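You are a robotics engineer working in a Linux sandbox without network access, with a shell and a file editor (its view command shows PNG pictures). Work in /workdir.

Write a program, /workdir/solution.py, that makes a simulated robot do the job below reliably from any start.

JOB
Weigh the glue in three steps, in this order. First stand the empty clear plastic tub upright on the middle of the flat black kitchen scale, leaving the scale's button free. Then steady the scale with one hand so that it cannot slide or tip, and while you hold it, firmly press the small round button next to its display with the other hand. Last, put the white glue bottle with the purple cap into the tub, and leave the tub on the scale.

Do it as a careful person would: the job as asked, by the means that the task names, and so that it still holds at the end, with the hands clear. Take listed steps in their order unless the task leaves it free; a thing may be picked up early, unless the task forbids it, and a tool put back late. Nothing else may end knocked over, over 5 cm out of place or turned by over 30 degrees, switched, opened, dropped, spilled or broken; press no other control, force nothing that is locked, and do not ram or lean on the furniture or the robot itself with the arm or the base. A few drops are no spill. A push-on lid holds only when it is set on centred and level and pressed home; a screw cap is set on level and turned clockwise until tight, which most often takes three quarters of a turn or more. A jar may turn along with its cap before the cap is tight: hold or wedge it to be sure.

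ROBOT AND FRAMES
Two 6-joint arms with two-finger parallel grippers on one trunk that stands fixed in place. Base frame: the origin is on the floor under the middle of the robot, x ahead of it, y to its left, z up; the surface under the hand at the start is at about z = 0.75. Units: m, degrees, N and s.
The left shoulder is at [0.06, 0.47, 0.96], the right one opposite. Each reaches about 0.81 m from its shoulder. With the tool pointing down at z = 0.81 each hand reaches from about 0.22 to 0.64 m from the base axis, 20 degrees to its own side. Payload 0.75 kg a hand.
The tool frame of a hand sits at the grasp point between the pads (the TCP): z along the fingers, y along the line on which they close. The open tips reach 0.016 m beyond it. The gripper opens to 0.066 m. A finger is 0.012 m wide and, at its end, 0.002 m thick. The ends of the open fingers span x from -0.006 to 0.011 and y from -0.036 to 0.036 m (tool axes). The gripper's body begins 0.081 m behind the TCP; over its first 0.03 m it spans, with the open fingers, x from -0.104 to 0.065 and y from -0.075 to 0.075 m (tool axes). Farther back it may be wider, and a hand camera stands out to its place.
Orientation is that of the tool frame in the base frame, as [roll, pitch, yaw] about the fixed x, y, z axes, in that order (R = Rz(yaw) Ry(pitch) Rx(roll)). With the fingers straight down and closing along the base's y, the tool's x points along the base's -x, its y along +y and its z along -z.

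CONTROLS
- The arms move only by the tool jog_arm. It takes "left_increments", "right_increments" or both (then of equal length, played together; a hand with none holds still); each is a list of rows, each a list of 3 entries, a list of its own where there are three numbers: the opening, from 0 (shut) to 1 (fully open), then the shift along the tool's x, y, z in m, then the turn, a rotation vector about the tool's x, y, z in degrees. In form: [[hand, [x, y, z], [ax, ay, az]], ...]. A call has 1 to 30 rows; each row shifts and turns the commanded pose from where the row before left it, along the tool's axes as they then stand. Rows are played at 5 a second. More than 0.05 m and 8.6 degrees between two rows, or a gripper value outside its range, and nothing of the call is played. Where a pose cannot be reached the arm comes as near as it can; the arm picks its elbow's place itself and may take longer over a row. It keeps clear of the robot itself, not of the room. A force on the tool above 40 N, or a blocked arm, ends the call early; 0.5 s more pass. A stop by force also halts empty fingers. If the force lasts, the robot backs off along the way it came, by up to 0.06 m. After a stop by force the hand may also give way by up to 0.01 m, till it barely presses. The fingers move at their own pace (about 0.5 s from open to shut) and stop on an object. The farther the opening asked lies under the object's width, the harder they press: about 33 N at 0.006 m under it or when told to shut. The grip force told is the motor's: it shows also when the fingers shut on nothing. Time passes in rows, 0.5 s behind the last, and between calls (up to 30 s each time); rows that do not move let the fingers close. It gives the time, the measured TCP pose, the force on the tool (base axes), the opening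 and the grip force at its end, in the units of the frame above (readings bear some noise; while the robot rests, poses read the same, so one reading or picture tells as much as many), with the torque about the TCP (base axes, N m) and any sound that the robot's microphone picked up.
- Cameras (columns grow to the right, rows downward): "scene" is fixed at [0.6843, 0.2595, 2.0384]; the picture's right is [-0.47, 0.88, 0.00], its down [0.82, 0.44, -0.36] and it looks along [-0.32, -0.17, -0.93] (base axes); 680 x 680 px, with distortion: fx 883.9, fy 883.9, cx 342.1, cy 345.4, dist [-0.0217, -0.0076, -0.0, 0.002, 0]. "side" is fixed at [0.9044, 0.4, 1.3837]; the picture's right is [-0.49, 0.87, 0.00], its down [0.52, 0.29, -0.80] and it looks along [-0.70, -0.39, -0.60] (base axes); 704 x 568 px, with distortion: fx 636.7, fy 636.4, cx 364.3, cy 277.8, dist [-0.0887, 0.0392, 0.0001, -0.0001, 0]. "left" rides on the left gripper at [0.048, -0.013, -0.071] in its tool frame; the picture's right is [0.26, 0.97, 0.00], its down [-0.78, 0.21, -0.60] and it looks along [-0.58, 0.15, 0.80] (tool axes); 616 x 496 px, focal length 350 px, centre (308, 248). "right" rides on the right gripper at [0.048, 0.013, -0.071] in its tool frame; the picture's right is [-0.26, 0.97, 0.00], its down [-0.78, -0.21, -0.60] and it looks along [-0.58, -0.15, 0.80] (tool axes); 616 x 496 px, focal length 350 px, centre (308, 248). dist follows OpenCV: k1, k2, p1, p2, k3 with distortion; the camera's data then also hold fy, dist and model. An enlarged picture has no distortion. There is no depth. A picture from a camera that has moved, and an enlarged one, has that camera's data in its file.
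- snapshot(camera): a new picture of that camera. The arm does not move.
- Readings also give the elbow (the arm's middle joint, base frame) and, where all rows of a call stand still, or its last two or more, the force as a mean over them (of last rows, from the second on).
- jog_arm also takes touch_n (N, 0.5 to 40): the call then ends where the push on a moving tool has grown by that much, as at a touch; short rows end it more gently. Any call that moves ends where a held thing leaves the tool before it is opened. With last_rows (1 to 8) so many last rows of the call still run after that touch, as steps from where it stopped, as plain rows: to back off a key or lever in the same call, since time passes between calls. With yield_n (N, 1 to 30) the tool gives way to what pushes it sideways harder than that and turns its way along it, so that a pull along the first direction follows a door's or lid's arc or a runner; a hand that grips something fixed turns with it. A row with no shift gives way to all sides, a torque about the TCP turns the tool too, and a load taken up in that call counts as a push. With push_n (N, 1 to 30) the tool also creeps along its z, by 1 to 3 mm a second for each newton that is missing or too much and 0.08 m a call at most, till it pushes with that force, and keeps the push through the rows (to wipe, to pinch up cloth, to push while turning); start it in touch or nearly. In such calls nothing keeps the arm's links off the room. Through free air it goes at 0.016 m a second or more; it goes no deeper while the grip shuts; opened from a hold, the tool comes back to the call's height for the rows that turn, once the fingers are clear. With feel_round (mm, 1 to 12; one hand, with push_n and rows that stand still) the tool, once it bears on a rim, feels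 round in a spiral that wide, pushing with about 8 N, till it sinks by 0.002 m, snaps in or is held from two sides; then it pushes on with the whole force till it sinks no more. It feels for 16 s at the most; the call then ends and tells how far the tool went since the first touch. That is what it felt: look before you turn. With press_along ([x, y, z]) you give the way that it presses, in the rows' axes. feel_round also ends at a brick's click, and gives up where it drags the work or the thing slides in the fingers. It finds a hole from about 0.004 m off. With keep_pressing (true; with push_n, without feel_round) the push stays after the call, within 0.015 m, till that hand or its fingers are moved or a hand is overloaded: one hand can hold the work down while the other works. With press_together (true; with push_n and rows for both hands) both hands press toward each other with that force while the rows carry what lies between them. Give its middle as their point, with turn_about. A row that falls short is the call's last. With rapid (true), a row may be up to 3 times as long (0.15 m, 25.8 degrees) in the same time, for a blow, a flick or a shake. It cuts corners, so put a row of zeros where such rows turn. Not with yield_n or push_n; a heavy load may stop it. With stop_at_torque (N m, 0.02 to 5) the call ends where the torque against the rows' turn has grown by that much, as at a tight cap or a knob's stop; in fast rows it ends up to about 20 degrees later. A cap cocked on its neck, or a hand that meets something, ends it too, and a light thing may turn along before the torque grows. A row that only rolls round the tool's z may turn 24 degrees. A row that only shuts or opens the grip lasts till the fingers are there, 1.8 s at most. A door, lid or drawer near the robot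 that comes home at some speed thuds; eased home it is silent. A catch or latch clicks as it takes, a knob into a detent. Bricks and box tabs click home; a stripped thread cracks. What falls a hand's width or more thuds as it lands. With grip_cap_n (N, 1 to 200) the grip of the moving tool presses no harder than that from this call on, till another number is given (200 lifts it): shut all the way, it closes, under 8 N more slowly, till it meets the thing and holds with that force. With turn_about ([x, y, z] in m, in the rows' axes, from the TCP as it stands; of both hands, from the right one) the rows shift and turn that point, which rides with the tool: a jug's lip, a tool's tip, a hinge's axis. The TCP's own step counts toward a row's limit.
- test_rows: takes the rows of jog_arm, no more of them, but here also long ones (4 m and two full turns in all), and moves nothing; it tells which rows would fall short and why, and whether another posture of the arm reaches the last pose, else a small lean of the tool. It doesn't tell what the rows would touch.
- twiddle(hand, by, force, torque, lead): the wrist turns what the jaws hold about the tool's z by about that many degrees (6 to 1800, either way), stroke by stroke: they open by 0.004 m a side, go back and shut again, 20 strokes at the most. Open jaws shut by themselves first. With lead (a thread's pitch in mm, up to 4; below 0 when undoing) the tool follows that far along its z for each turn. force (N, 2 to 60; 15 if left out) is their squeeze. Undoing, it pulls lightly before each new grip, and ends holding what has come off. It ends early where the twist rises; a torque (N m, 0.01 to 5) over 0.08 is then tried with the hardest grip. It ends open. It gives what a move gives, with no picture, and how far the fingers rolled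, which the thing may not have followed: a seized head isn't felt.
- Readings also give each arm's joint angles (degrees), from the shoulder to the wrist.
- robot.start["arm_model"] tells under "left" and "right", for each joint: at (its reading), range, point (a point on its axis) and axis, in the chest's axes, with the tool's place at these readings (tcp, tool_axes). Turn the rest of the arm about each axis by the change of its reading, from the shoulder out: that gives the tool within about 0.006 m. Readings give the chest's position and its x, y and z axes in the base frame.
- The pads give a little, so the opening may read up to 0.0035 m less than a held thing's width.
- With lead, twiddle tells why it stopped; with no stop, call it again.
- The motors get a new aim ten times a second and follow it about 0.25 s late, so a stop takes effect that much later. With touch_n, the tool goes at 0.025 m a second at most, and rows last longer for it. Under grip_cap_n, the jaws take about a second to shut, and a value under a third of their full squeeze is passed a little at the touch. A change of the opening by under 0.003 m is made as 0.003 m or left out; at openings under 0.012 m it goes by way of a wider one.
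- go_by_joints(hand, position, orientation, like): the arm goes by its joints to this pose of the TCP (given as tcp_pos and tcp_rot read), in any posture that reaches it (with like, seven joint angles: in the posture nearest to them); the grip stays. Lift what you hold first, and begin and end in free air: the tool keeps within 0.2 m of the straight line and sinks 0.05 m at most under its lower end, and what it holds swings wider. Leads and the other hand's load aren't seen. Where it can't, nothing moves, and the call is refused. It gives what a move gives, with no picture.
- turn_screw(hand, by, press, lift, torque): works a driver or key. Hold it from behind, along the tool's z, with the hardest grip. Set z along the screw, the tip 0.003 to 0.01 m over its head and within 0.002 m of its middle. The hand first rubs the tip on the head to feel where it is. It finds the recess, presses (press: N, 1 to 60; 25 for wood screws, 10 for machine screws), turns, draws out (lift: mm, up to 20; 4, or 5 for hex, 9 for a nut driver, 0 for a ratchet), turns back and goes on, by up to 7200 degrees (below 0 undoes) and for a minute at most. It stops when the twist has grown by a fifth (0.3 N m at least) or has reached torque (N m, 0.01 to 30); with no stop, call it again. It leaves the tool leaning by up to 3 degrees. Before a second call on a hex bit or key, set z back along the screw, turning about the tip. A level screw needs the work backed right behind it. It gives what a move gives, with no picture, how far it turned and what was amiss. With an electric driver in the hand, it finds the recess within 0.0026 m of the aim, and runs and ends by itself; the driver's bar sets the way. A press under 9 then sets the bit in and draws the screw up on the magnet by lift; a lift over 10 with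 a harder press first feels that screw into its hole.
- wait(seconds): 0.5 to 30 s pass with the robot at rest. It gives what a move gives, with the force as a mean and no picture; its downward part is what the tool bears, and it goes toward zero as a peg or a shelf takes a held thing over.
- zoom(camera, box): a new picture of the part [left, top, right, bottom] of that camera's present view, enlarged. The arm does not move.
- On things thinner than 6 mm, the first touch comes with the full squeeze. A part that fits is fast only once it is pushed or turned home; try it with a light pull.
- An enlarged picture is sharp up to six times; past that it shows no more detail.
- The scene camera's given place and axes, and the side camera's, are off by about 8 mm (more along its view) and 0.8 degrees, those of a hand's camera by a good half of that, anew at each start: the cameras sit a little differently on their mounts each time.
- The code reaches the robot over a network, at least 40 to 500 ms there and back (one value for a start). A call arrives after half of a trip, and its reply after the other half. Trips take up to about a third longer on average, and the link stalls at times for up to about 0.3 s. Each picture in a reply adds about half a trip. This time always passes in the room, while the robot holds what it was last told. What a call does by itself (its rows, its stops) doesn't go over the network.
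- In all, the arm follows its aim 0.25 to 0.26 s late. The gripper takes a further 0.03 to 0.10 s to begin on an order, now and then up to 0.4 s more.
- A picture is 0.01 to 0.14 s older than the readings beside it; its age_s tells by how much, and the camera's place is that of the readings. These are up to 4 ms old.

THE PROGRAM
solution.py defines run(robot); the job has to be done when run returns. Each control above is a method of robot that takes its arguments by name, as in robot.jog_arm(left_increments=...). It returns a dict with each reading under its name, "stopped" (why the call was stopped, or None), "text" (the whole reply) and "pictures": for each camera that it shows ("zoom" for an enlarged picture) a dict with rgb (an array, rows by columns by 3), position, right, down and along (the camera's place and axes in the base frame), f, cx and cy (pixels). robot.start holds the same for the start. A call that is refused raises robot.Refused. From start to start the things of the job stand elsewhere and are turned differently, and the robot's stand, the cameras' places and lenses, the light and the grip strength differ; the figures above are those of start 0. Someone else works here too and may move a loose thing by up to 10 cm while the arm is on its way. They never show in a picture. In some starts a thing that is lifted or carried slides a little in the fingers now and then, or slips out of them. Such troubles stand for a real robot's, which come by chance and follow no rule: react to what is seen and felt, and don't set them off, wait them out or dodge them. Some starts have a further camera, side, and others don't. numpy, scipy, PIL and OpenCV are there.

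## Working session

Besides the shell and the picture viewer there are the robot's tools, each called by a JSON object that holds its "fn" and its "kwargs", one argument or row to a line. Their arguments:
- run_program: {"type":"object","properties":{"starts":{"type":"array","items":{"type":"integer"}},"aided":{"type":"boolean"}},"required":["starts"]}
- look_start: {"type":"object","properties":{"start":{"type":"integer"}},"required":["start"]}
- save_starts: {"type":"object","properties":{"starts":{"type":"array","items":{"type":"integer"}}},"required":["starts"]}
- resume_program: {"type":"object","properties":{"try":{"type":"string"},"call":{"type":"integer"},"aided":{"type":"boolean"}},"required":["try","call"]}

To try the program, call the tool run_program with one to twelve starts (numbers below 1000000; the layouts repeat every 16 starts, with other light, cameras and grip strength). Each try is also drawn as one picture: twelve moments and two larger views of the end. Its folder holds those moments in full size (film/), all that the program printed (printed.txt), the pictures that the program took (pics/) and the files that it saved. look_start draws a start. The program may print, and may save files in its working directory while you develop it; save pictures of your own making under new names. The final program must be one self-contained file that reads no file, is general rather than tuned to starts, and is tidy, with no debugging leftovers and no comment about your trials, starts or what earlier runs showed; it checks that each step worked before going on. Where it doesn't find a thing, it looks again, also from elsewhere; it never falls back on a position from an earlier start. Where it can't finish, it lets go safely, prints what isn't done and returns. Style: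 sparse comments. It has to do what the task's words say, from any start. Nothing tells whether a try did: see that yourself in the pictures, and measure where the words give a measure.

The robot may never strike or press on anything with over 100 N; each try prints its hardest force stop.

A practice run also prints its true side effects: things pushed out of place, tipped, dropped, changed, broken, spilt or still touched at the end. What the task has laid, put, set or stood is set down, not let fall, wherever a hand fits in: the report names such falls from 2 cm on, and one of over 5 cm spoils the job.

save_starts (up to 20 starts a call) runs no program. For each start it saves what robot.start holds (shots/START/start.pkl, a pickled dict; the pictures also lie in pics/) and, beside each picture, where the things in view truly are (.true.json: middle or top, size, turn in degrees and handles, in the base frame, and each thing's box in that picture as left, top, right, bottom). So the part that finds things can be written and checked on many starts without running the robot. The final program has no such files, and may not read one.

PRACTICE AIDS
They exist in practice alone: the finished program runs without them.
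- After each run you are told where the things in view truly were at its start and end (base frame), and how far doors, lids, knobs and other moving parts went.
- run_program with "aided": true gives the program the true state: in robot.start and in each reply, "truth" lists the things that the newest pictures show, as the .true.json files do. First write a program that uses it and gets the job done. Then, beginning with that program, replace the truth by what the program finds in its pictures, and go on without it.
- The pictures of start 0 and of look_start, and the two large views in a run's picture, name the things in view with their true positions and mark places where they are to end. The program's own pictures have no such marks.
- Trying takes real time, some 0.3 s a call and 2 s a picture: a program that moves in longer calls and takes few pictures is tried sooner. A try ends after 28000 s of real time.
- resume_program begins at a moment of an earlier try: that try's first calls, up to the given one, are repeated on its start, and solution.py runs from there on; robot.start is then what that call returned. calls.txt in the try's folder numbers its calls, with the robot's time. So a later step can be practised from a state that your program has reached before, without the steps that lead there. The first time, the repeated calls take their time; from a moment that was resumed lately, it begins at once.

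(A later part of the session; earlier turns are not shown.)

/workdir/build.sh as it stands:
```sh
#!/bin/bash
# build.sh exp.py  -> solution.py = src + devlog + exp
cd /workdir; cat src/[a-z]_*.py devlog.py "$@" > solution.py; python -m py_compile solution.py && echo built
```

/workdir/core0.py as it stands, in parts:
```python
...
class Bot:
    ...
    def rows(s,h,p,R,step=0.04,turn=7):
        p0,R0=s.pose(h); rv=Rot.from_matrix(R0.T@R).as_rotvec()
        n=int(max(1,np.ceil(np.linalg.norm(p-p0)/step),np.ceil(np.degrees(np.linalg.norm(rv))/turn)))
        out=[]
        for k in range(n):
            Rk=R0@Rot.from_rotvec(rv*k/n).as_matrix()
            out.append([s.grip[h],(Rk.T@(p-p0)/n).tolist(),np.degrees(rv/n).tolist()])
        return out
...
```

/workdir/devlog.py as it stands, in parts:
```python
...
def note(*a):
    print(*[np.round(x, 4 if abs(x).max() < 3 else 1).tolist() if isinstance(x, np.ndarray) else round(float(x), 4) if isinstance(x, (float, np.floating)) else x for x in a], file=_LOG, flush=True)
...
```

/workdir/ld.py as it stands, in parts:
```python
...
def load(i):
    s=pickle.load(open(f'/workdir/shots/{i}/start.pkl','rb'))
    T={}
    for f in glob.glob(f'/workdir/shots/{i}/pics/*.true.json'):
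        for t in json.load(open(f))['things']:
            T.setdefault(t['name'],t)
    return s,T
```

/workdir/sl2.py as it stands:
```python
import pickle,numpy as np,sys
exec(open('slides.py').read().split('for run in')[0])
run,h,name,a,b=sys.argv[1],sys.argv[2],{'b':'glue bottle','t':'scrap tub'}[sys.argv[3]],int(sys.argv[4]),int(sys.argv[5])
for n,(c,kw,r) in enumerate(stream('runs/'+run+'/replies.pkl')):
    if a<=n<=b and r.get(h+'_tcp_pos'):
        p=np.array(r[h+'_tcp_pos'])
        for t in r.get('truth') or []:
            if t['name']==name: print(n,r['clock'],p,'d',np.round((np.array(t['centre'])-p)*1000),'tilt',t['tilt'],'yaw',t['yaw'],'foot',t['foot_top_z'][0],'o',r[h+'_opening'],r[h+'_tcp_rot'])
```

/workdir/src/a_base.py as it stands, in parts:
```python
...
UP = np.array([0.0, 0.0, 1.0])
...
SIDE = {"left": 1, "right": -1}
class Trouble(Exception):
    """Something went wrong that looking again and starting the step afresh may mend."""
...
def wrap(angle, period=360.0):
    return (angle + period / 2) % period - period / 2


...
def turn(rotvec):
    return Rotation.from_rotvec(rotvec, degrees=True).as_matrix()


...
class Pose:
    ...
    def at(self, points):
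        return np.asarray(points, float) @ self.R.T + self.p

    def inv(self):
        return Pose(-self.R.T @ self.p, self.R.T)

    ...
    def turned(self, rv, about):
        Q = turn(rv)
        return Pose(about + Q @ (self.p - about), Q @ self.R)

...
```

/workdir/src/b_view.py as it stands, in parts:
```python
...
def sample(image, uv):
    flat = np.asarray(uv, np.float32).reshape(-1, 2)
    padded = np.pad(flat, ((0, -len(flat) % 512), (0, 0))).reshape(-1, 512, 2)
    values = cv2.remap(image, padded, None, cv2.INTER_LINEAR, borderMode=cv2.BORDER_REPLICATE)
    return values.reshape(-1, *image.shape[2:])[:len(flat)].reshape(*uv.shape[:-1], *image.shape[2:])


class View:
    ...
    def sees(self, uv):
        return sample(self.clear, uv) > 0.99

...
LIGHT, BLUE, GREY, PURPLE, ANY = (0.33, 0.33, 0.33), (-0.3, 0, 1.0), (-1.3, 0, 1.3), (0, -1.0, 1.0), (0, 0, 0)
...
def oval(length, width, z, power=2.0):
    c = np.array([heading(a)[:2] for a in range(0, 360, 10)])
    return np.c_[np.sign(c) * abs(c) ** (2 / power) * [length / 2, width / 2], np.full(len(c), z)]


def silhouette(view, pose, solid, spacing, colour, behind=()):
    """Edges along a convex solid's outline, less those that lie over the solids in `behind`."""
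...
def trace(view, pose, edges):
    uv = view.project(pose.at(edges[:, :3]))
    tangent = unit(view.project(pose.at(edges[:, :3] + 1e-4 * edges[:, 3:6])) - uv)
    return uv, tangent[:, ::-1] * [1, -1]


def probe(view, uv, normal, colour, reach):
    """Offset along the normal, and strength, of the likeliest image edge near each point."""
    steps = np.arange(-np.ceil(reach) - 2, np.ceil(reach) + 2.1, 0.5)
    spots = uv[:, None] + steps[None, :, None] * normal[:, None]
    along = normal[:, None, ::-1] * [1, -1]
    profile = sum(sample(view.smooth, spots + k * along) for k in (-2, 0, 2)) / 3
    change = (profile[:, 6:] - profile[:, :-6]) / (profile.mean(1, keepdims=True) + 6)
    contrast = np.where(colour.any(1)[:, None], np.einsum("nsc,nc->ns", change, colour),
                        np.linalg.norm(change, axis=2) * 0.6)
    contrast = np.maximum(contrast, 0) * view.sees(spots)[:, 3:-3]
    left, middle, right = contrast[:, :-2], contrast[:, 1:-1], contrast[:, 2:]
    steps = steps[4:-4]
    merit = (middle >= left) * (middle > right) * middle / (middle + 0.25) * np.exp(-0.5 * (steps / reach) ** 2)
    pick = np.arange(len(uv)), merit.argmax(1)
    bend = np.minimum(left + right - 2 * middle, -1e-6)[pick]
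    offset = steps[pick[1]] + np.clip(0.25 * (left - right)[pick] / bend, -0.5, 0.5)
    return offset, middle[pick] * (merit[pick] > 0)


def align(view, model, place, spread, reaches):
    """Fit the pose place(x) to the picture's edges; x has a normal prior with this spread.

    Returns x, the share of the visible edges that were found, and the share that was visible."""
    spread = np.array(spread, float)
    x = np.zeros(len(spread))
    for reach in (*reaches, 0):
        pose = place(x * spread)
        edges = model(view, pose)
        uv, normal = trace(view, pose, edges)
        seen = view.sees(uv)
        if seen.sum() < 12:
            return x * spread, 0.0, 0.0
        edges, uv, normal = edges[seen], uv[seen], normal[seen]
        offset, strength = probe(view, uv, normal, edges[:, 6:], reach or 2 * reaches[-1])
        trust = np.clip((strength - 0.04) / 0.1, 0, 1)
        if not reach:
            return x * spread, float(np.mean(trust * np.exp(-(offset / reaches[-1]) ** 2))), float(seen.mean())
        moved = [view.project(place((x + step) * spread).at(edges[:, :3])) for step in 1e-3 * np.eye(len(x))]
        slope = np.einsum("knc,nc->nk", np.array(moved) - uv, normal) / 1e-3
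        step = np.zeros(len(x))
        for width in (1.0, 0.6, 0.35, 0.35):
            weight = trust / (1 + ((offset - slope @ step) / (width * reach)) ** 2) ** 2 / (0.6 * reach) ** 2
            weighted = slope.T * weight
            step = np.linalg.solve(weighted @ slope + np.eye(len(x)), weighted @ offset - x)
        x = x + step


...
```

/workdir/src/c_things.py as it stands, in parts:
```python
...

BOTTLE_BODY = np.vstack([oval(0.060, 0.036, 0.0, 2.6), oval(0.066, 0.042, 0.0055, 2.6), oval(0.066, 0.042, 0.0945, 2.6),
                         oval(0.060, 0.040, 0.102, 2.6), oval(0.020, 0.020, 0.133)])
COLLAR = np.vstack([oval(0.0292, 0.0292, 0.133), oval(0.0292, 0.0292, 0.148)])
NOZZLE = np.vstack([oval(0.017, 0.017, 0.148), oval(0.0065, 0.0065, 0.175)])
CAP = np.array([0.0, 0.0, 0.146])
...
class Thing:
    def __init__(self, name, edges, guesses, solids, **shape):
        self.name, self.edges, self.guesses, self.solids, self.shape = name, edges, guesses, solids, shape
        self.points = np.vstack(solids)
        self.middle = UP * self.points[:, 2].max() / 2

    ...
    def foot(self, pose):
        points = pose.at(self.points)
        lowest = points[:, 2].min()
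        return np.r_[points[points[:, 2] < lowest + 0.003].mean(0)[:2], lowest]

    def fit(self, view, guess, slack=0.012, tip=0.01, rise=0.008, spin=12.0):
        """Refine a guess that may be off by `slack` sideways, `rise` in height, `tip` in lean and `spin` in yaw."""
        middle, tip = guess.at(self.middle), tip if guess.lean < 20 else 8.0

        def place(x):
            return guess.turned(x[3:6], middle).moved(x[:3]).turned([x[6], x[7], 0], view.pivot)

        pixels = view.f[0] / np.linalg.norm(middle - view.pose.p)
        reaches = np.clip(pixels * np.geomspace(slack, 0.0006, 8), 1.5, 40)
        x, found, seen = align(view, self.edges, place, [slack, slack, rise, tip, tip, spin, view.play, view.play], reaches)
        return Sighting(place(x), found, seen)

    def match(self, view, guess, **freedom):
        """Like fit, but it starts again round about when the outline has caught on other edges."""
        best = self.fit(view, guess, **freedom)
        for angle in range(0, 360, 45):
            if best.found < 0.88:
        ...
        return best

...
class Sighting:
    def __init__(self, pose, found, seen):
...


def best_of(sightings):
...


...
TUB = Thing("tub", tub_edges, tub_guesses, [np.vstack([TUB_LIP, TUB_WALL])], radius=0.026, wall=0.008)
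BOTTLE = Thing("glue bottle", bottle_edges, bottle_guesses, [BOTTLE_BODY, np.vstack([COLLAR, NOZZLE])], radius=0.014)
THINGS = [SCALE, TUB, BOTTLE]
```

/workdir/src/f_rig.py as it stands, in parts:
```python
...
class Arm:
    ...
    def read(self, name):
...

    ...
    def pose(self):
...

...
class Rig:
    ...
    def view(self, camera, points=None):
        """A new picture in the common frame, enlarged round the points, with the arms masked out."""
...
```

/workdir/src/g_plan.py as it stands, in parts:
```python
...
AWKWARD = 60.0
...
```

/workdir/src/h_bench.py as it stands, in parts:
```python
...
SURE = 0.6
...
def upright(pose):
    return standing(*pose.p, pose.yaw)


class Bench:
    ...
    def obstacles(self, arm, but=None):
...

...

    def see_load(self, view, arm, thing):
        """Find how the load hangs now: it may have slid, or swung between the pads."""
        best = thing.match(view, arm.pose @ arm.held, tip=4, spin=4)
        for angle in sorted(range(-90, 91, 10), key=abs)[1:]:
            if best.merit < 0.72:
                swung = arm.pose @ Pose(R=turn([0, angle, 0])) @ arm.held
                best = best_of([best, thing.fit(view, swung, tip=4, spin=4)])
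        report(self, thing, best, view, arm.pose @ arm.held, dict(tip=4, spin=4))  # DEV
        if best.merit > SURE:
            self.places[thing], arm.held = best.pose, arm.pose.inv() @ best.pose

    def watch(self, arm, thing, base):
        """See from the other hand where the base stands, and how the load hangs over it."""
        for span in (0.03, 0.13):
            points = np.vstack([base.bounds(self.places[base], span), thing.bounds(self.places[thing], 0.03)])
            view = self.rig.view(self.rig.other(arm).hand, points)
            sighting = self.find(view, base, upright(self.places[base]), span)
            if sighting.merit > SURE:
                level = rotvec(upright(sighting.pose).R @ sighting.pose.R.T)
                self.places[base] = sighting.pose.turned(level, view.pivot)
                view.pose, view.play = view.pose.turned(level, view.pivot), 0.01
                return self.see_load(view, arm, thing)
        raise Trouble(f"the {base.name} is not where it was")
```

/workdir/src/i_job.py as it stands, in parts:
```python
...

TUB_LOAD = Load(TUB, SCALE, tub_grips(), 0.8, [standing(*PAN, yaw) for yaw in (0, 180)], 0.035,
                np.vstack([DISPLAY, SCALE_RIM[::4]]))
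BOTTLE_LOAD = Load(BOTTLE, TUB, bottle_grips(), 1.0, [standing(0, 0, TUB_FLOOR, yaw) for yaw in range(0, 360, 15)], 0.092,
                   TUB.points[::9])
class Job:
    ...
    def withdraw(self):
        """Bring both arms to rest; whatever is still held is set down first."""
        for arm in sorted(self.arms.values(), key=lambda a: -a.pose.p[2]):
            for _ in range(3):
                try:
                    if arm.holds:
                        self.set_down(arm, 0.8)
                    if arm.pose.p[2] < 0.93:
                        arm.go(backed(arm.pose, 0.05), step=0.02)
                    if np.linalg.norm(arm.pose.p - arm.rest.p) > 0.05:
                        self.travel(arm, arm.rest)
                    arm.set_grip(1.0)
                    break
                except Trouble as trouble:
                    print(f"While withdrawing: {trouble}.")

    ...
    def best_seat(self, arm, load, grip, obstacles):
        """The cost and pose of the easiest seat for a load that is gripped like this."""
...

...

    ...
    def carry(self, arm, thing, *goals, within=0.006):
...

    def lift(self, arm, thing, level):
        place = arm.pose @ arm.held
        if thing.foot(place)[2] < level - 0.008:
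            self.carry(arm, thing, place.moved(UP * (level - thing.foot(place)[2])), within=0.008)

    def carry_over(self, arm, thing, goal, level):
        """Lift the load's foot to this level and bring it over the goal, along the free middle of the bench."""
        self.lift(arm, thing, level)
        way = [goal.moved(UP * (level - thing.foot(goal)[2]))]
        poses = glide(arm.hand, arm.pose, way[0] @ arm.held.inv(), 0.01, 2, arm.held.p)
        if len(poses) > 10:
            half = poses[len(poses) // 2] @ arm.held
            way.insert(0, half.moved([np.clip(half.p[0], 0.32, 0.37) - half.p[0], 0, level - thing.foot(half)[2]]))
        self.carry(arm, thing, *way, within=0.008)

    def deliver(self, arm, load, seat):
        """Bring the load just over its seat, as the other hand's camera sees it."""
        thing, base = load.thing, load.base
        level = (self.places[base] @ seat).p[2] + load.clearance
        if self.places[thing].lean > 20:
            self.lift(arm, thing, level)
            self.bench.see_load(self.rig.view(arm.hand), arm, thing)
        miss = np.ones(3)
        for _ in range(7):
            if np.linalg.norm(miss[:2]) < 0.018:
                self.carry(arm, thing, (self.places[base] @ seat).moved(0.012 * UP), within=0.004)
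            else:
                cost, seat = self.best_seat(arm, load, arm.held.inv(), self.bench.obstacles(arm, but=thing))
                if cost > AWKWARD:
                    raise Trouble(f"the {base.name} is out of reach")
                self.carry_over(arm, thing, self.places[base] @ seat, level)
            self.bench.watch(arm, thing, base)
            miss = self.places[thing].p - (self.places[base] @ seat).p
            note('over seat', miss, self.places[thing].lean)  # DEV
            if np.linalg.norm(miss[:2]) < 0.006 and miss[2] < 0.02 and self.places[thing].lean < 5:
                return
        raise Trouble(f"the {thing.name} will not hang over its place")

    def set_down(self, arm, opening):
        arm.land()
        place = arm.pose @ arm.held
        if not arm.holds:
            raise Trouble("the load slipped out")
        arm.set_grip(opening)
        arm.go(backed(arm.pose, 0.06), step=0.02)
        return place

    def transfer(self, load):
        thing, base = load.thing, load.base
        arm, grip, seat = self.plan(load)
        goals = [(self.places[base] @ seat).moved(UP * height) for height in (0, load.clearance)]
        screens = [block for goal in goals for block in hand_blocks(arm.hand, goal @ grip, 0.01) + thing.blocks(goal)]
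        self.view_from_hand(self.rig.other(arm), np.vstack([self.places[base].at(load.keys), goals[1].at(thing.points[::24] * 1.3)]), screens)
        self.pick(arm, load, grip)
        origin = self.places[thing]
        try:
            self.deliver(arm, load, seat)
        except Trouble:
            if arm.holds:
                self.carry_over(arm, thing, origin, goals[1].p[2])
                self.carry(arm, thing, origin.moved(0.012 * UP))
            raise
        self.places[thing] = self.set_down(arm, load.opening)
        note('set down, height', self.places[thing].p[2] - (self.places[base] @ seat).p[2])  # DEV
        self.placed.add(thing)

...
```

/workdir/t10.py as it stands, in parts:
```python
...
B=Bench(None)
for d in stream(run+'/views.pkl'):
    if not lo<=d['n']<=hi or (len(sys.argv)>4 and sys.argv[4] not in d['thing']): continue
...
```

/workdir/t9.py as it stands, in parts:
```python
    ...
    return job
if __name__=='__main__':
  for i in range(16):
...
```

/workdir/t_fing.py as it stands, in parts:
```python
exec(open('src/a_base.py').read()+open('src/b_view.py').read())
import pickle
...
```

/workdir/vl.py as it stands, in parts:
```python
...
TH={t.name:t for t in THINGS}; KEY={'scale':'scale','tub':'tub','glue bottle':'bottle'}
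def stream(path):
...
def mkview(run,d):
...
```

```bash
cd /workdir && cat > t13.py <<'E'
exec(open('vl.py').read())
import sys
def report(*a): pass
B=Bench(None); rows=[]
runs=sorted(sum([glob.glob('runs/'+a+'*') for a in sys.argv[2:]],[]))
for run in runs:
    for d in stream(run+'/views.pkl'):
        T=[t for t in d['truth'] if t['name']==NAMES[KEY[d['thing']]]]
        if not T or d['n']>135: continue
        th=TH[d['thing']]; g=Pose(*d['guess'])
        if np.linalg.norm((g.at(th.middle)-T[0]['centre'])[:2])>0.04 or d['view']['play']>3: continue
        fr={k:v for k,v in d['freedom'].items() if k in('slack','tip','rise','spin')}
        v=mkview(run,d); s=th.match(v,g,**fr)
        e=s.pose.at(th.middle)-T[0]['centre']
        rows.append((run[5:],d['n'],d['thing'],d['camera'] in SIDE,s.found,s.seen,np.linalg.norm(e[:2])*1000,abs(wrap(s.pose.yaw-T[0]['yaw'],180)),*s.pose.p))
pickle.dump(rows,open(f'/tmp/{sys.argv[1]}.pkl','wb'))
for n in TH:
    for hand in (False,True):
        a=np.array([r[4:8] for r in rows if r[2]==n and r[3]==hand])
        print(n,'hand' if hand else 'fixed',len(a),'found',np.percentile(a[:,0],[0,3,10,50]).round(2),'err',np.percentile(a[:,2],[50,90,100]).round(1),'yaw',np.percentile(a[:,3],[50,90,100]).round(1))
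E
time python t13.py old 011 013
python - <<'E'
p='src/b_view.py'; s=open(p).read()
old=s[s.index('def probe('):s.index('def align(')]
new='''def probe(view, uv, normal, colour, reach, breadth):
    """Offset along the normal, and strength, of the likeliest edge near each point; lines under the breadth don't count."""
    wide = int(2 * breadth)
    steps = 0.5 * np.arange(-int(2 * reach) - wide - 2, int(2 * reach) + wide + 3)
    spots = uv[:, None] + steps[None, :, None] * normal[:, None]
    along = normal[:, None, ::-1] * [1, -1]
    profile = sum(sample(view.smooth, spots + k * along) for k in (-2, 0, 2)) / 3

    def contrast(half):
        change = (np.roll(profile, -half, 1) - np.roll(profile, half, 1)) / (profile.mean(1, keepdims=True) + 6)
        signed = np.einsum("nsc,nc->ns", change, colour)
        return np.maximum(np.where(colour.any(1)[:, None], signed, np.linalg.norm(change, axis=2) * 0.6), 0)

    sharp, inner = contrast(3) * view.sees(spots), slice(wide + 1, -wide - 1)
    left, middle, right = (np.roll(sharp, k, 1)[:, inner] for k in (1, 0, -1))
    strength, steps = np.minimum(middle, contrast(wide)[:, inner]), steps[inner]
    merit = (middle >= left) * (middle > right) * strength / (strength + 0.25) * np.exp(-0.5 * (steps / reach) ** 2)
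    pick = np.arange(len(uv)), merit.argmax(1)
    bend = np.minimum(left + right - 2 * middle, -1e-6)[pick]
    offset = steps[pick[1]] + np.clip(0.25 * (left - right)[pick] / bend, -0.5, 0.5)
    return offset, strength[pick] * (merit[pick] > 0)


'''
s=s.replace(old,new).replace("reach or 2 * reaches[-1])","reach or 2 * reaches[-1], 2.5 * reaches[-1])")
open(p,'w').write(s)
E
time python t13.py new 011 013; python t10.py 013_start5 190 330 tub | awk '{print $1,$2,$5,$7}' | tr '\n' ';'
```

```text
scale fixed 105 found [0.36 0.38 0.46 0.87] err [ 7.1 20.9 27.1] yaw [0.3 0.8 1.8]
scale hand 101 found [0.14 0.28 0.3  0.9 ] err [ 8.1 16.1 35.8] yaw [0.5 2.2 5.1]
tub fixed 60 found [0.39 0.67 0.85 0.96] err [ 2.9 16.5 19.8] yaw [0.2 1.7 7.3]
tub hand 92 found [0.   0.   0.68 0.9 ] err [ 4.8 11.6 27.6] yaw [0.4 1.7 4.1]
glue bottle fixed 58 found [0.57 0.57 0.57 0.79] err [ 5.6 26.2 26.3] yaw [0.5 2.5 4.9]
glue bottle hand 63 found [0.22 0.65 0.69 0.8 ] err [ 6.3 14.  17.8] yaw [ 1.4  5.4 11.4]
scale fixed 105 found [0.35 0.36 0.47 0.87] err [ 7.1 20.8 22.8] yaw [0.3 0.8 1.8]
scale hand 101 found [0.12 0.22 0.27 0.9 ] err [ 7.8 14.2 24.6] yaw [0.5 2.1 4.8]
tub fixed 60 found [0.37 0.61 0.85 0.96] err [ 2.9 16.5 19.8] yaw [0.2 1.7 7.3]
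tub hand 92 found [0.   0.   0.67 0.89] err [ 5.1 11.7 25.3] yaw [0.4 1.7 4.6]
glue bottle fixed 58 found [0.57 0.57 0.57 0.78] err [ 5.6 26.1 26.3] yaw [0.5 2.  4.9]
glue bottle hand 63 found [0.18 0.65 0.69 0.8 ] err [ 6.1 14.  17.8] yaw [ 1.4  6.1 11.6]
192 scene 0.65 0.27;197 right 0.82 0.48;201 right 0.59 0.64;208 scene 0.39 0.70;211 side 0.41 0.91;220 right 0.52 0.51;227 right 0.55 0.25;234 scene 0.38 0.71;237 side 0.39 0.91;240 right 0.32 0.29;247 right 0.55 0.55;260 scene 0.65 0.28;265 right 0.84 0.52;272 scene 0.39 0.71;275 side 0.40 0.91;278 right 0.24 0.19;285 right 0.51 0.51;289 left 0.63 0.20;295 right 0.46 0.22;302 scene 0.39 0.71;305 side 0.40 0.91;308 right 0.26 0.24;312 left 0.35 0.73;316 right 0.84 0.54;
real	0m41.821s
user	0m41.423s
sys	0m0.359s

real	0m49.251s
user	0m49.072s
sys	0m0.328s
```

```bash
cd /workdir && cat > t14.py <<'E'
exec(open('vl.py').read())
import sys
def vis(v,pose,th,size=360):
    edges=th.edges(v,pose); uv,n=trace(v,pose,edges); px=v.f[0]/np.linalg.norm(pose.at(th.middle)-v.pose.p); r=np.clip(px*.0006,1.5,40)
    off,st=probe(v,uv,n,edges[:,6:],2*r,2.5*r); q=np.clip((st-.04)/.1,0,1)*np.exp(-(off/r)**2); seen=v.sees(uv)
    lo=np.maximum(uv[seen].min(0)-15,0).astype(int); hi=(uv[seen].max(0)+15).astype(int)
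    im=bgr(v)[lo[1]:hi[1],lo[0]:hi[0]]; k=size/max(im.shape[:2]); im=cv2.resize(im,None,fx=k,fy=k,interpolation=cv2.INTER_CUBIC)
    for p,a,s in zip((uv-lo+.5)*k-.5,q,seen):
        if s: cv2.circle(im,tuple(int(round(c*16)) for c in p),18,(0,int(255*a),int(255*(1-a))),-1,cv2.LINE_AA,4)
    out=np.zeros((size,size,3),np.uint8); out[:im.shape[0],:im.shape[1]]=im[:size,:size]; return out
if __name__=='__main__':
    rows=sorted([r for r in pickle.load(open('/tmp/new.pkl','rb')) if r[2]=='glue bottle'],key=lambda r:r[4]); seen=set(); ims=[]
    for r in rows:
        if (r[0],r[3]) in seen or len(ims)==12: continue
        seen.add((r[0],r[3])); run='runs/'+r[0]
        d=[d for d in stream(run+'/views.pkl') if d['n']==r[1] and d['thing']==r[2]][0]; v=mkview(run,d)
        s=BOTTLE.match(v,Pose(*d['guess']),tip=d['freedom'].get('tip',.01)); im=vis(v,s.pose,BOTTLE); cv2.putText(im,f"{r[0]} {r[1]} {s.found:.2f}",(3,14),0,.45,(0,255,255)); ims.append(im)
    cv2.imwrite('/tmp/m.png',np.vstack([np.hstack(ims[k:k+4]) for k in (0,4,8)]))
E
python t14.py
```

```text
(no output)
```

View /tmp/m.png

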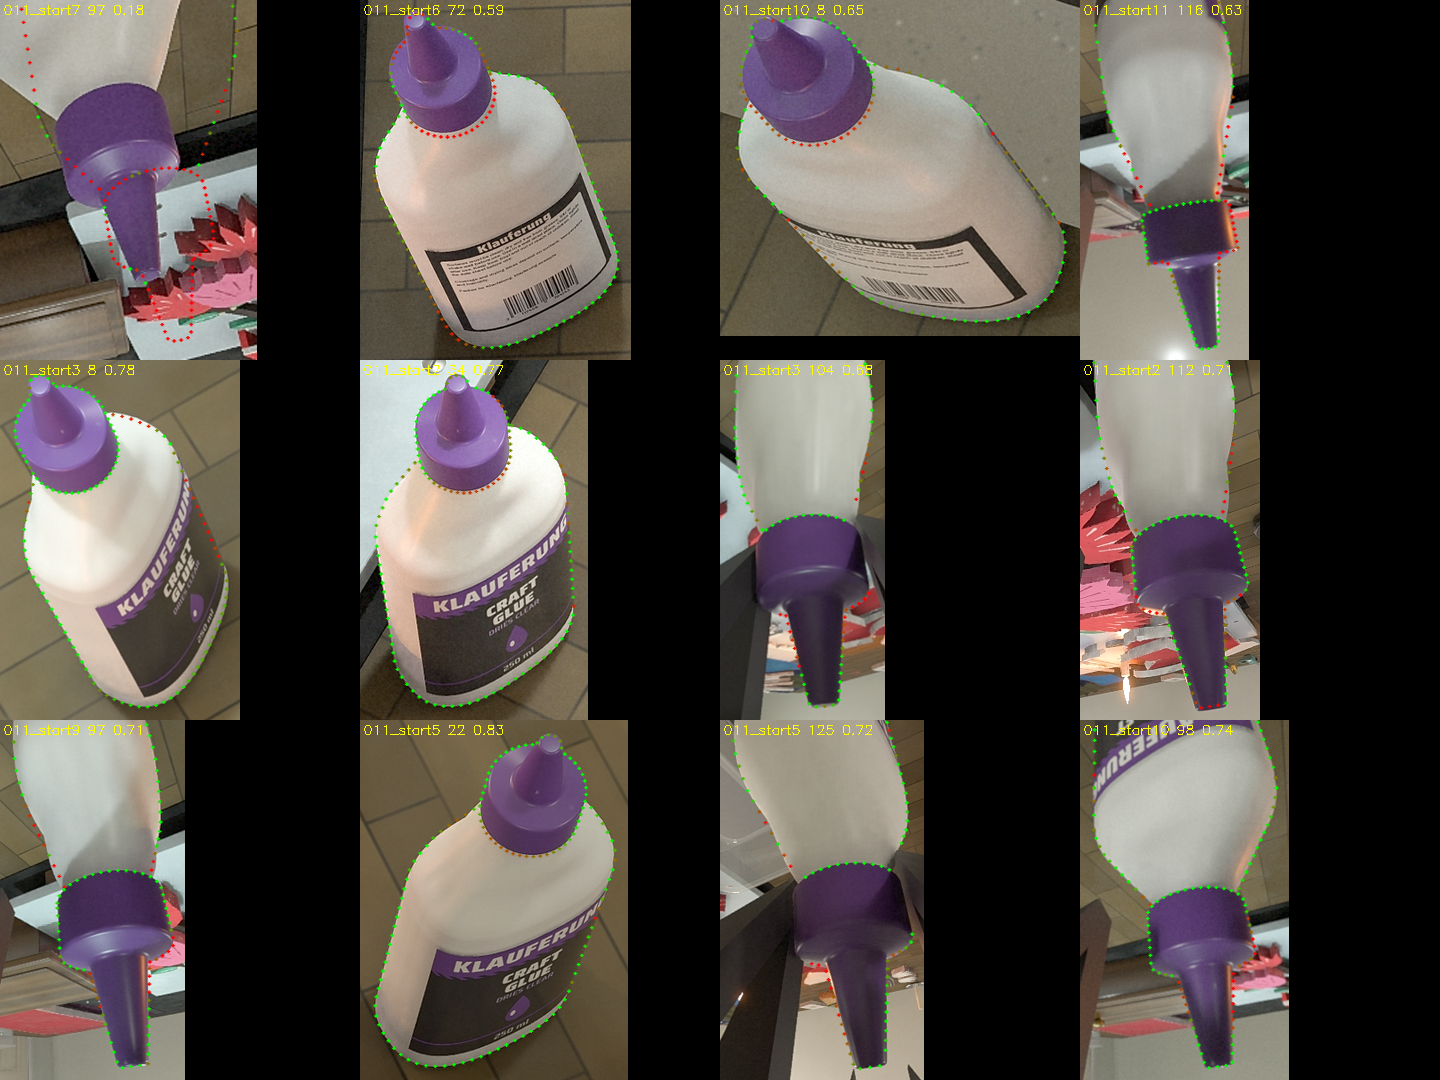

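```bash
cd /workdir && cat > t15.py <<'E'
exec(open('vl.py').read())
data=[]
for run in sorted(glob.glob('runs/01[13]*')):
    k={True:0,False:0}
    for d in stream(run+'/views.pkl'):
        if d['thing']!='glue bottle' or d['got'][2]<.55 or d['n']>135: continue
        h=d['camera'] in SIDE; k[h]+=1
        if k[h] in ((1,2,3) if h else (1,4)):
            v=mkview(run,d); s=BOTTLE.match(v,Pose(*d['guess']),tip=2 if h else .5)
            if s.found>.5: data.append([v,s.pose,h])
print(len(data))
P=dict(fl=.060,fw=.036,z1=.0055,L=.066,W=.042,pw=2.6,z2=.0945,L3=.060,W3=.040,z3=.102,L4=.040,W4=.030,z4=.118,pw4=2.3,N=.020,c0=.133,C=.0292,c1=.146,C2=.026,c2=.148,n0=.017,n1=.0065,top=.175)
def build(P):
    g=globals(); o=type('o',(),P)
    body=np.vstack([oval(o.fl,o.fw,0,o.pw),oval(o.L,o.W,o.z1,o.pw),oval(o.L,o.W,o.z2,o.pw),oval(o.L3,o.W3,o.z3,o.pw),oval(o.L4,o.W4,o.z4,o.pw4)])
    neck=np.vstack([oval(o.L4,o.W4,o.z4,o.pw4),oval(o.N,o.N,o.c0)])
    col=np.vstack([oval(o.C,o.C,o.c0),oval(o.C,o.C,o.c1),oval(o.C2,o.C2,o.c2)]); noz=np.vstack([oval(o.n0,o.n0,o.c2),oval(o.n1,o.n1,o.top)])
    BOTTLE.edges=lambda v,p:np.vstack([silhouette(v,p,np.vstack([body,neck]),.003,ANY,[col,noz]),silhouette(v,p,col,.002,PURPLE,[noz]),silhouette(v,p,noz,.002,PURPLE,[col])])
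def score(P,keep=False):
    build(P); out=[]
    for it in data:
        v,g,h=it; mid=g.at(BOTTLE.middle); place=lambda x:g.turned(x[3:6],mid).moved(x[:3])
        r=np.clip(v.f[0]/np.linalg.norm(mid-v.pose.p)*np.array([.0015,.0008,.0006]),1.5,40)
        x,f,_=align(v,BOTTLE.edges,place,[.004]*3+[1,1,3],r); out.append(f)
        if keep: it[1]=place(x)
    return np.mean(out),np.min(out)
best=score(P,True); print(best)
for step in (.0016,.0008,.0008,.0004):
    for k in P:
        if k in('top','L','L4','W4','z4','pw4') and (k in('top','L') or step<0): continue
        for sg in (1,-1):
            moved=False
            while True:
                Q={**P,k:P[k]+sg*step*(100 if k.startswith('pw') else 1)}; s=score(Q)
                if s[0]>best[0]+.0008: P,best,moved=Q,s,True
                else: break
            if moved: break
    best=score(P,True); print(best,{k:round(v,4) for k,v in P.items()},flush=True)
E
time python t15.py
```

```text
51
(np.float64(0.7737442666115607), np.float64(0.6056108576613665))
(np.float64(0.8470249858790742), np.float64(0.6340272841166235)) {'fl': 0.0616, 'fw': 0.036, 'z1': 0.0055, 'L': 0.066, 'W': 0.042, 'pw': 2.6, 'z2': 0.0945, 'L3': 0.06, 'W3': 0.0384, 'z3': 0.102, 'L4': 0.0384, 'W4': 0.03, 'z4': 0.118, 'pw4': 2.3, 'N': 0.02, 'c0': 0.133, 'C': 0.0292, 'c1': 0.1476, 'C2': 0.026, 'c2': 0.1448, 'n0': 0.017, 'n1': 0.0065, 'top': 0.175}
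(np.float64(0.8514775760953261), np.float64(0.6497026061994319)) {'fl': 0.0616, 'fw': 0.0376, 'z1': 0.0039, 'L': 0.066, 'W': 0.042, 'pw': 2.6, 'z2': 0.0945, 'L3': 0.06, 'W3': 0.0384, 'z3': 0.102, 'L4': 0.0384, 'W4': 0.03, 'z4': 0.118, 'pw4': 2.3, 'N': 0.02, 'c0': 0.133, 'C': 0.0292, 'c1': 0.1476, 'C2': 0.026, 'c2': 0.1448, 'n0': 0.017, 'n1': 0.0065, 'top': 0.175}
(np.float64(0.8512140230864211), np.float64(0.6407686164585694)) {'fl': 0.0616, 'fw': 0.0376, 'z1': 0.0039, 'L': 0.066, 'W': 0.042, 'pw': 2.6, 'z2': 0.0945, 'L3': 0.06, 'W3': 0.0384, 'z3': 0.102, 'L4': 0.0384, 'W4': 0.03, 'z4': 0.118, 'pw4': 2.3, 'N': 0.02, 'c0': 0.133, 'C': 0.0292, 'c1': 0.1476, 'C2': 0.026, 'c2': 0.1448, 'n0': 0.017, 'n1': 0.0065, 'top': 0.175}
(np.float64(0.8567166693588192), np.float64(0.659666447426221)) {'fl': 0.0616, 'fw': 0.0376, 'z1': 0.0039, 'L': 0.066, 'W': 0.0424, 'pw': 2.6, 'z2': 0.0945, 'L3': 0.0608, 'W3': 0.0384, 'z3': 0.102, 'L4': 0.0384, 'W4': 0.03, 'z4': 0.118, 'pw4': 2.3, 'N': 0.02, 'c0': 0.133, 'C': 0.0292, 'c1': 0.148, 'C2': 0.026, 'c2': 0.1448, 'n0': 0.017, 'n1': 0.0065, 'top': 0.175}
real	1m16.640s
user	1m16.531s
sys	0m0.248s
```

```bash
cd /workdir && python - <<'E'
p='src/c_things.py'; s=open(p).read()
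s=s.replace('''BOTTLE_BODY = np.vstack([oval(0.060, 0.036, 0.0, 2.6), oval(0.066, 0.042, 0.0055, 2.6), oval(0.066, 0.042, 0.0945, 2.6),
                         oval(0.060, 0.040, 0.102, 2.6), oval(0.020, 0.020, 0.133)])''','''BOTTLE_BODY = np.vstack([oval(0.0616, 0.0376, 0.0, 2.6), oval(0.066, 0.0424, 0.004, 2.6), oval(0.066, 0.0424, 0.0945, 2.6),
                         oval(0.0608, 0.0384, 0.102, 2.6), oval(0.020, 0.020, 0.133)])''')
s=s.replace("oval(0.017, 0.017, 0.148)","oval(0.016, 0.016, 0.148)")
s=s.replace('''    def __init__(self, name, edges, guesses, solids, **shape):
        self.name, self.edges, self.guesses, self.solids, self.shape = name, edges, guesses, solids, shape
''','''    def __init__(self, name, edges, guesses, solids, tolerance=0.0006, **shape):
        self.name, self.edges, self.guesses, self.solids = name, edges, guesses, solids
        self.tolerance, self.shape = tolerance, shape
''').replace("np.geomspace(slack, 0.0006, 8)","np.geomspace(slack, self.tolerance, 8)").replace("NOZZLE])], radius=0.014)","NOZZLE])], 0.0009, radius=0.014)")
open(p,'w').write(s)
E
python t13.py new 011 013 | grep bottle
```

```text
glue bottle fixed 58 found [0.8  0.81 0.81 0.9 ] err [ 4.5 23.1 23.2] yaw [0.7 1.6 2.4]
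glue bottle hand 63 found [0.18 0.72 0.77 0.85] err [ 6. 14. 18.] yaw [ 1.   5.1 11.7]
```

```bash
cd /workdir && python - <<'E'
p='src/h_bench.py'; s=open(p).read()
old=s[s.index('    def see_load('):s.index('    def watch(')]
new='''    def see_load(self, view, arm, thing):
        """Find how the load hangs now: it may have slid, or swung between the pads."""
        place = arm.pose @ arm.held
        slid = [place.moved(-drop * UP) for drop in (0.012, 0.024, 0.036, 0.048, 0.06)]
        swung = [arm.pose @ Pose(R=turn([0, angle, 0])) @ arm.held for angle in sorted(range(-90, 91, 10), key=abs)[1:]]
        best = thing.match(view, place, tip=4, spin=6)
        for guess in slid + swung:
            if best.merit < 0.78:
                best = best_of([best, thing.fit(view, guess, tip=4, spin=6)])
        report(self, thing, best, view, place, dict(tip=4, spin=6))  # DEV
        if best.merit > SURE:
            arm.held = arm.pose.inv() @ best.pose
        self.places[thing] = arm.pose @ arm.held

'''
s=s.replace(old,new); open(p,'w').write(s)
p='src/i_job.py'; s=open(p).read()
old=s[s.index('    def lift('):s.index('    def carry_over(')]
new='''    def lift(self, arm, thing, level):
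        """Raise the load's foot to this level, with a look at how it hangs before and after."""
        for _ in range(3):
            self.bench.see_load(self.rig.view(arm.hand), arm, thing)
            rise = level - thing.foot(self.places[thing])[2]
            if rise < 0.008:
                break
            self.carry(arm, thing, self.places[thing].moved(rise * UP), within=0.008)

'''
s=s.replace(old,new)
s=s.replace('''        """Lift the load's foot to this level and bring it over the goal, along the free middle of the bench."""
        self.lift(arm, thing, level)
''','''        """Bring the load over the goal with its foot at this level, along the free middle of the bench."""
''')
old=s[s.index('    def deliver('):s.index('    def set_down(')]
new='''    def deliver(self, arm, load):
        """Bring the load just over its seat, as the other hand's camera sees it."""
        thing, base = load.thing, load.base
        level, grip, opening = self.places[base].at(load.seats[0].p)[2] + load.clearance, arm.held.inv(), arm.opening
        self.lift(arm, thing, level)
        note('slid', arm.held.inv().p - grip.p)  # DEV
        if np.linalg.norm(arm.held.inv().p - grip.p) > 0.025 or arm.opening < opening - 0.008:
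            raise Trouble(f"the {thing.name} slid in the fingers")
        seat = None
        for _ in range(8):
            if seat:
                self.carry(arm, thing, (self.places[base] @ seat).moved(0.018 * UP), within=0.004)
            else:
                cost, seat = self.best_seat(arm, load, arm.held.inv(), self.bench.obstacles(arm, but=thing))
                if cost > AWKWARD:
                    raise Trouble(f"the {base.name} is out of reach")
                self.carry_over(arm, thing, self.places[base] @ seat, level)
            self.bench.watch(arm, thing, base)
            miss = self.places[thing].p - (self.places[base] @ seat).p
            note('over seat', miss, self.places[thing].lean)  # DEV
            if np.linalg.norm(miss[:2]) < 0.006 and miss[2] < 0.027 and self.places[thing].lean < 5:
                return
            if np.linalg.norm(miss[:2]) > 0.02:
                self.lift(arm, thing, level)
                seat = None
        raise Trouble(f"the {thing.name} will not hang over its place")

'''
s=s.replace(old,new)
s=s.replace("self.deliver(arm, load, seat)","self.deliver(arm, load)")
s=s.replace('''                self.carry_over(arm, thing, origin, goals[1].p[2])
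                self.carry(arm, thing, origin.moved(0.012 * UP))
''','''                self.lift(arm, thing, goals[1].p[2])
                self.carry_over(arm, thing, origin, goals[1].p[2])
''')
s=s.replace("for yaw in (0, 180)], 0.035,","for yaw in (0, 180)], 0.04,").replace("range(0, 360, 15)], 0.092,","range(0, 360, 15)], 0.1,")
s=s.replace("        self.places[thing] = self.set_down(arm, load.opening)\n        note('set down, height', self.places[thing].p[2] - (self.places[base] @ seat).p[2])  # DEV\n","        self.places[thing] = upright(self.set_down(arm, load.opening))\n        note('set down, height', self.places[thing].p[2] - (self.places[base] @ seat).p[2])  # DEV\n")
s=s.replace("self.set_down(arm, 0.8)","self.set_down(arm, 1.0)")
open(p,'w').write(s)
E
./build.sh
```

```text
built
```

{"fn": "run_program", "kwargs": {
  "starts": [5,10],
  "aided": true
}}

```text
start 5: the program ran to its end; ended at 190 s after 142 calls; force stops 0; side effects: none; picture: runs/014_start5/film.png
truly, at the start (base frame, m): scrap tub middle [0.313, 0.2, 0.785], turned 164.0 degrees; kitchen scale pan top [0.418, 0.0, 0.768], turned -90.0 degrees; kitchen scale middle [0.4, 0.0, 0.759], turned -90.0 degrees; kitchen scale tare button middle [0.314, -0.055, 0.769], slid to -0.0 (shut 0.0, open 0.002); glue bottle middle [0.331, -0.2, 0.837], turned -85.0 degrees; foam flower middle [0.759, -0.145, 0.791], turned 90.0 degrees; foam flower middle [0.756, -0.067, 0.791], turned 90.0 degrees; foam tulip middle [0.771, -0.095, 0.807], turned 90.0 degrees; foam offcut middle [0.628, 0.133, 0.789], turned 3.0 degrees; foam offcut middle [0.672, 0.129, 0.823], turned 94.0 degrees; foam flower middle [0.761, -0.223, 0.791], turned 90.0 degrees; foam offcut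 middle [0.681, 0.122, 0.806], turned 67.0 degrees; foam flower middle [0.785, -0.016, 0.791], turned 90.0 degrees
truly, at the end (base frame, m): scrap tub middle [0.425, 0.002, 0.803], turned 91.0 degrees; kitchen scale pan top [0.418, 0.0, 0.768], turned -90.0 degrees; kitchen scale middle [0.4, 0.0, 0.759], turned -90.0 degrees; kitchen scale tare button middle [0.314, -0.055, 0.769], slid to -0.0 (shut 0.0, open 0.002); glue bottle middle [0.425, 0.001, 0.859], turned -163.0 degrees; pencil middle [0.45, -0.84, 0.754], turned 96.0 degrees; wooden box lid middle [0.65, -0.526, 0.819], turned to -0.0 degrees (shut 0.0, open 100.0)
truly, parts that move: kitchen scale tare button slides from 0 (shut) to 2 (open) mm: -0 at the start, -0 to 2 on the way, -0 at the end; wooden box lid turns from 0 (shut) to 100 (open) degrees: -0 at the start, -0 to -0 on the way, -0 at the end
Done.

start 10: the program ran to its end; ended at 180 s after 121 calls; force stops 0; side effects: none; picture: runs/014_start10/film.png
truly, at the start (base frame, m): scrap tub middle [0.366, 0.33, 0.785], turned -18.0 degrees; kitchen scale pan top [0.445, -0.035, 0.768], turned -95.0 degrees; kitchen scale middle [0.427, -0.034, 0.759], turned -95.0 degrees; kitchen scale tare button middle [0.336, -0.081, 0.769], slid to -0.0 (shut 0.0, open 0.002); glue bottle middle [0.255, -0.251, 0.837], turned -80.0 degrees; foam offcut middle [0.629, 0.251, 0.819], turned 96.0 degrees; foam offcut middle [0.628, 0.133, 0.789], turned 3.0 degrees; foam offcut middle [0.654, 0.229, 0.81], turned 144.0 degrees; foam offcut middle [0.672, 0.129, 0.823], turned 94.0 degrees; foam offcut middle [0.642, 0.317, 0.786], turned 65.0 degrees; foam offcut middle [0.681, 0.122, 0.806], turned 67.0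 degrees; foam bar middle [0.681, 0.328, 0.795], turned 29.0 degrees; foam scrap middle [0.689, 0.307, 0.793], turned 102.0 degrees; foam offcut middle [0.728, 0.257, 0.828], turned 121.0 degrees; foam offcut middle [0.73, 0.238, 0.806], turned 101.0 degrees; foam offcut middle [0.742, 0.248, 0.79], turned 55.0 degrees
truly, at the end (base frame, m): scrap tub middle [0.446, -0.039, 0.803], turned 84.0 degrees; kitchen scale pan top [0.445, -0.036, 0.768], turned -95.0 degrees; kitchen scale middle [0.427, -0.034, 0.759], turned -95.0 degrees; kitchen scale tare button middle [0.337, -0.081, 0.769], slid to -0.0 (shut 0.0, open 0.002); glue bottle middle [0.447, -0.026, 0.859], turned 176.0 degrees; pot of red poster paint middle [0.3, 0.71, 0.771], turned 90.0 degrees; pencil middle [0.45, -0.84, 0.754], turned 96.0 degrees; wooden box lid middle [0.65, -0.526, 0.819], turned to -0.0 degrees (shut 0.0, open 100.0)
truly, parts that move: kitchen scale tare button slides from 0 (shut) to 2 (open) mm: -0 at the start, -0 to 2 on the way, -0 at the end; wooden box lid turns from 0 (shut) to 100 (open) degrees: -0 at the start, -0 to -0 on the way, -0 at the end
Done.
```

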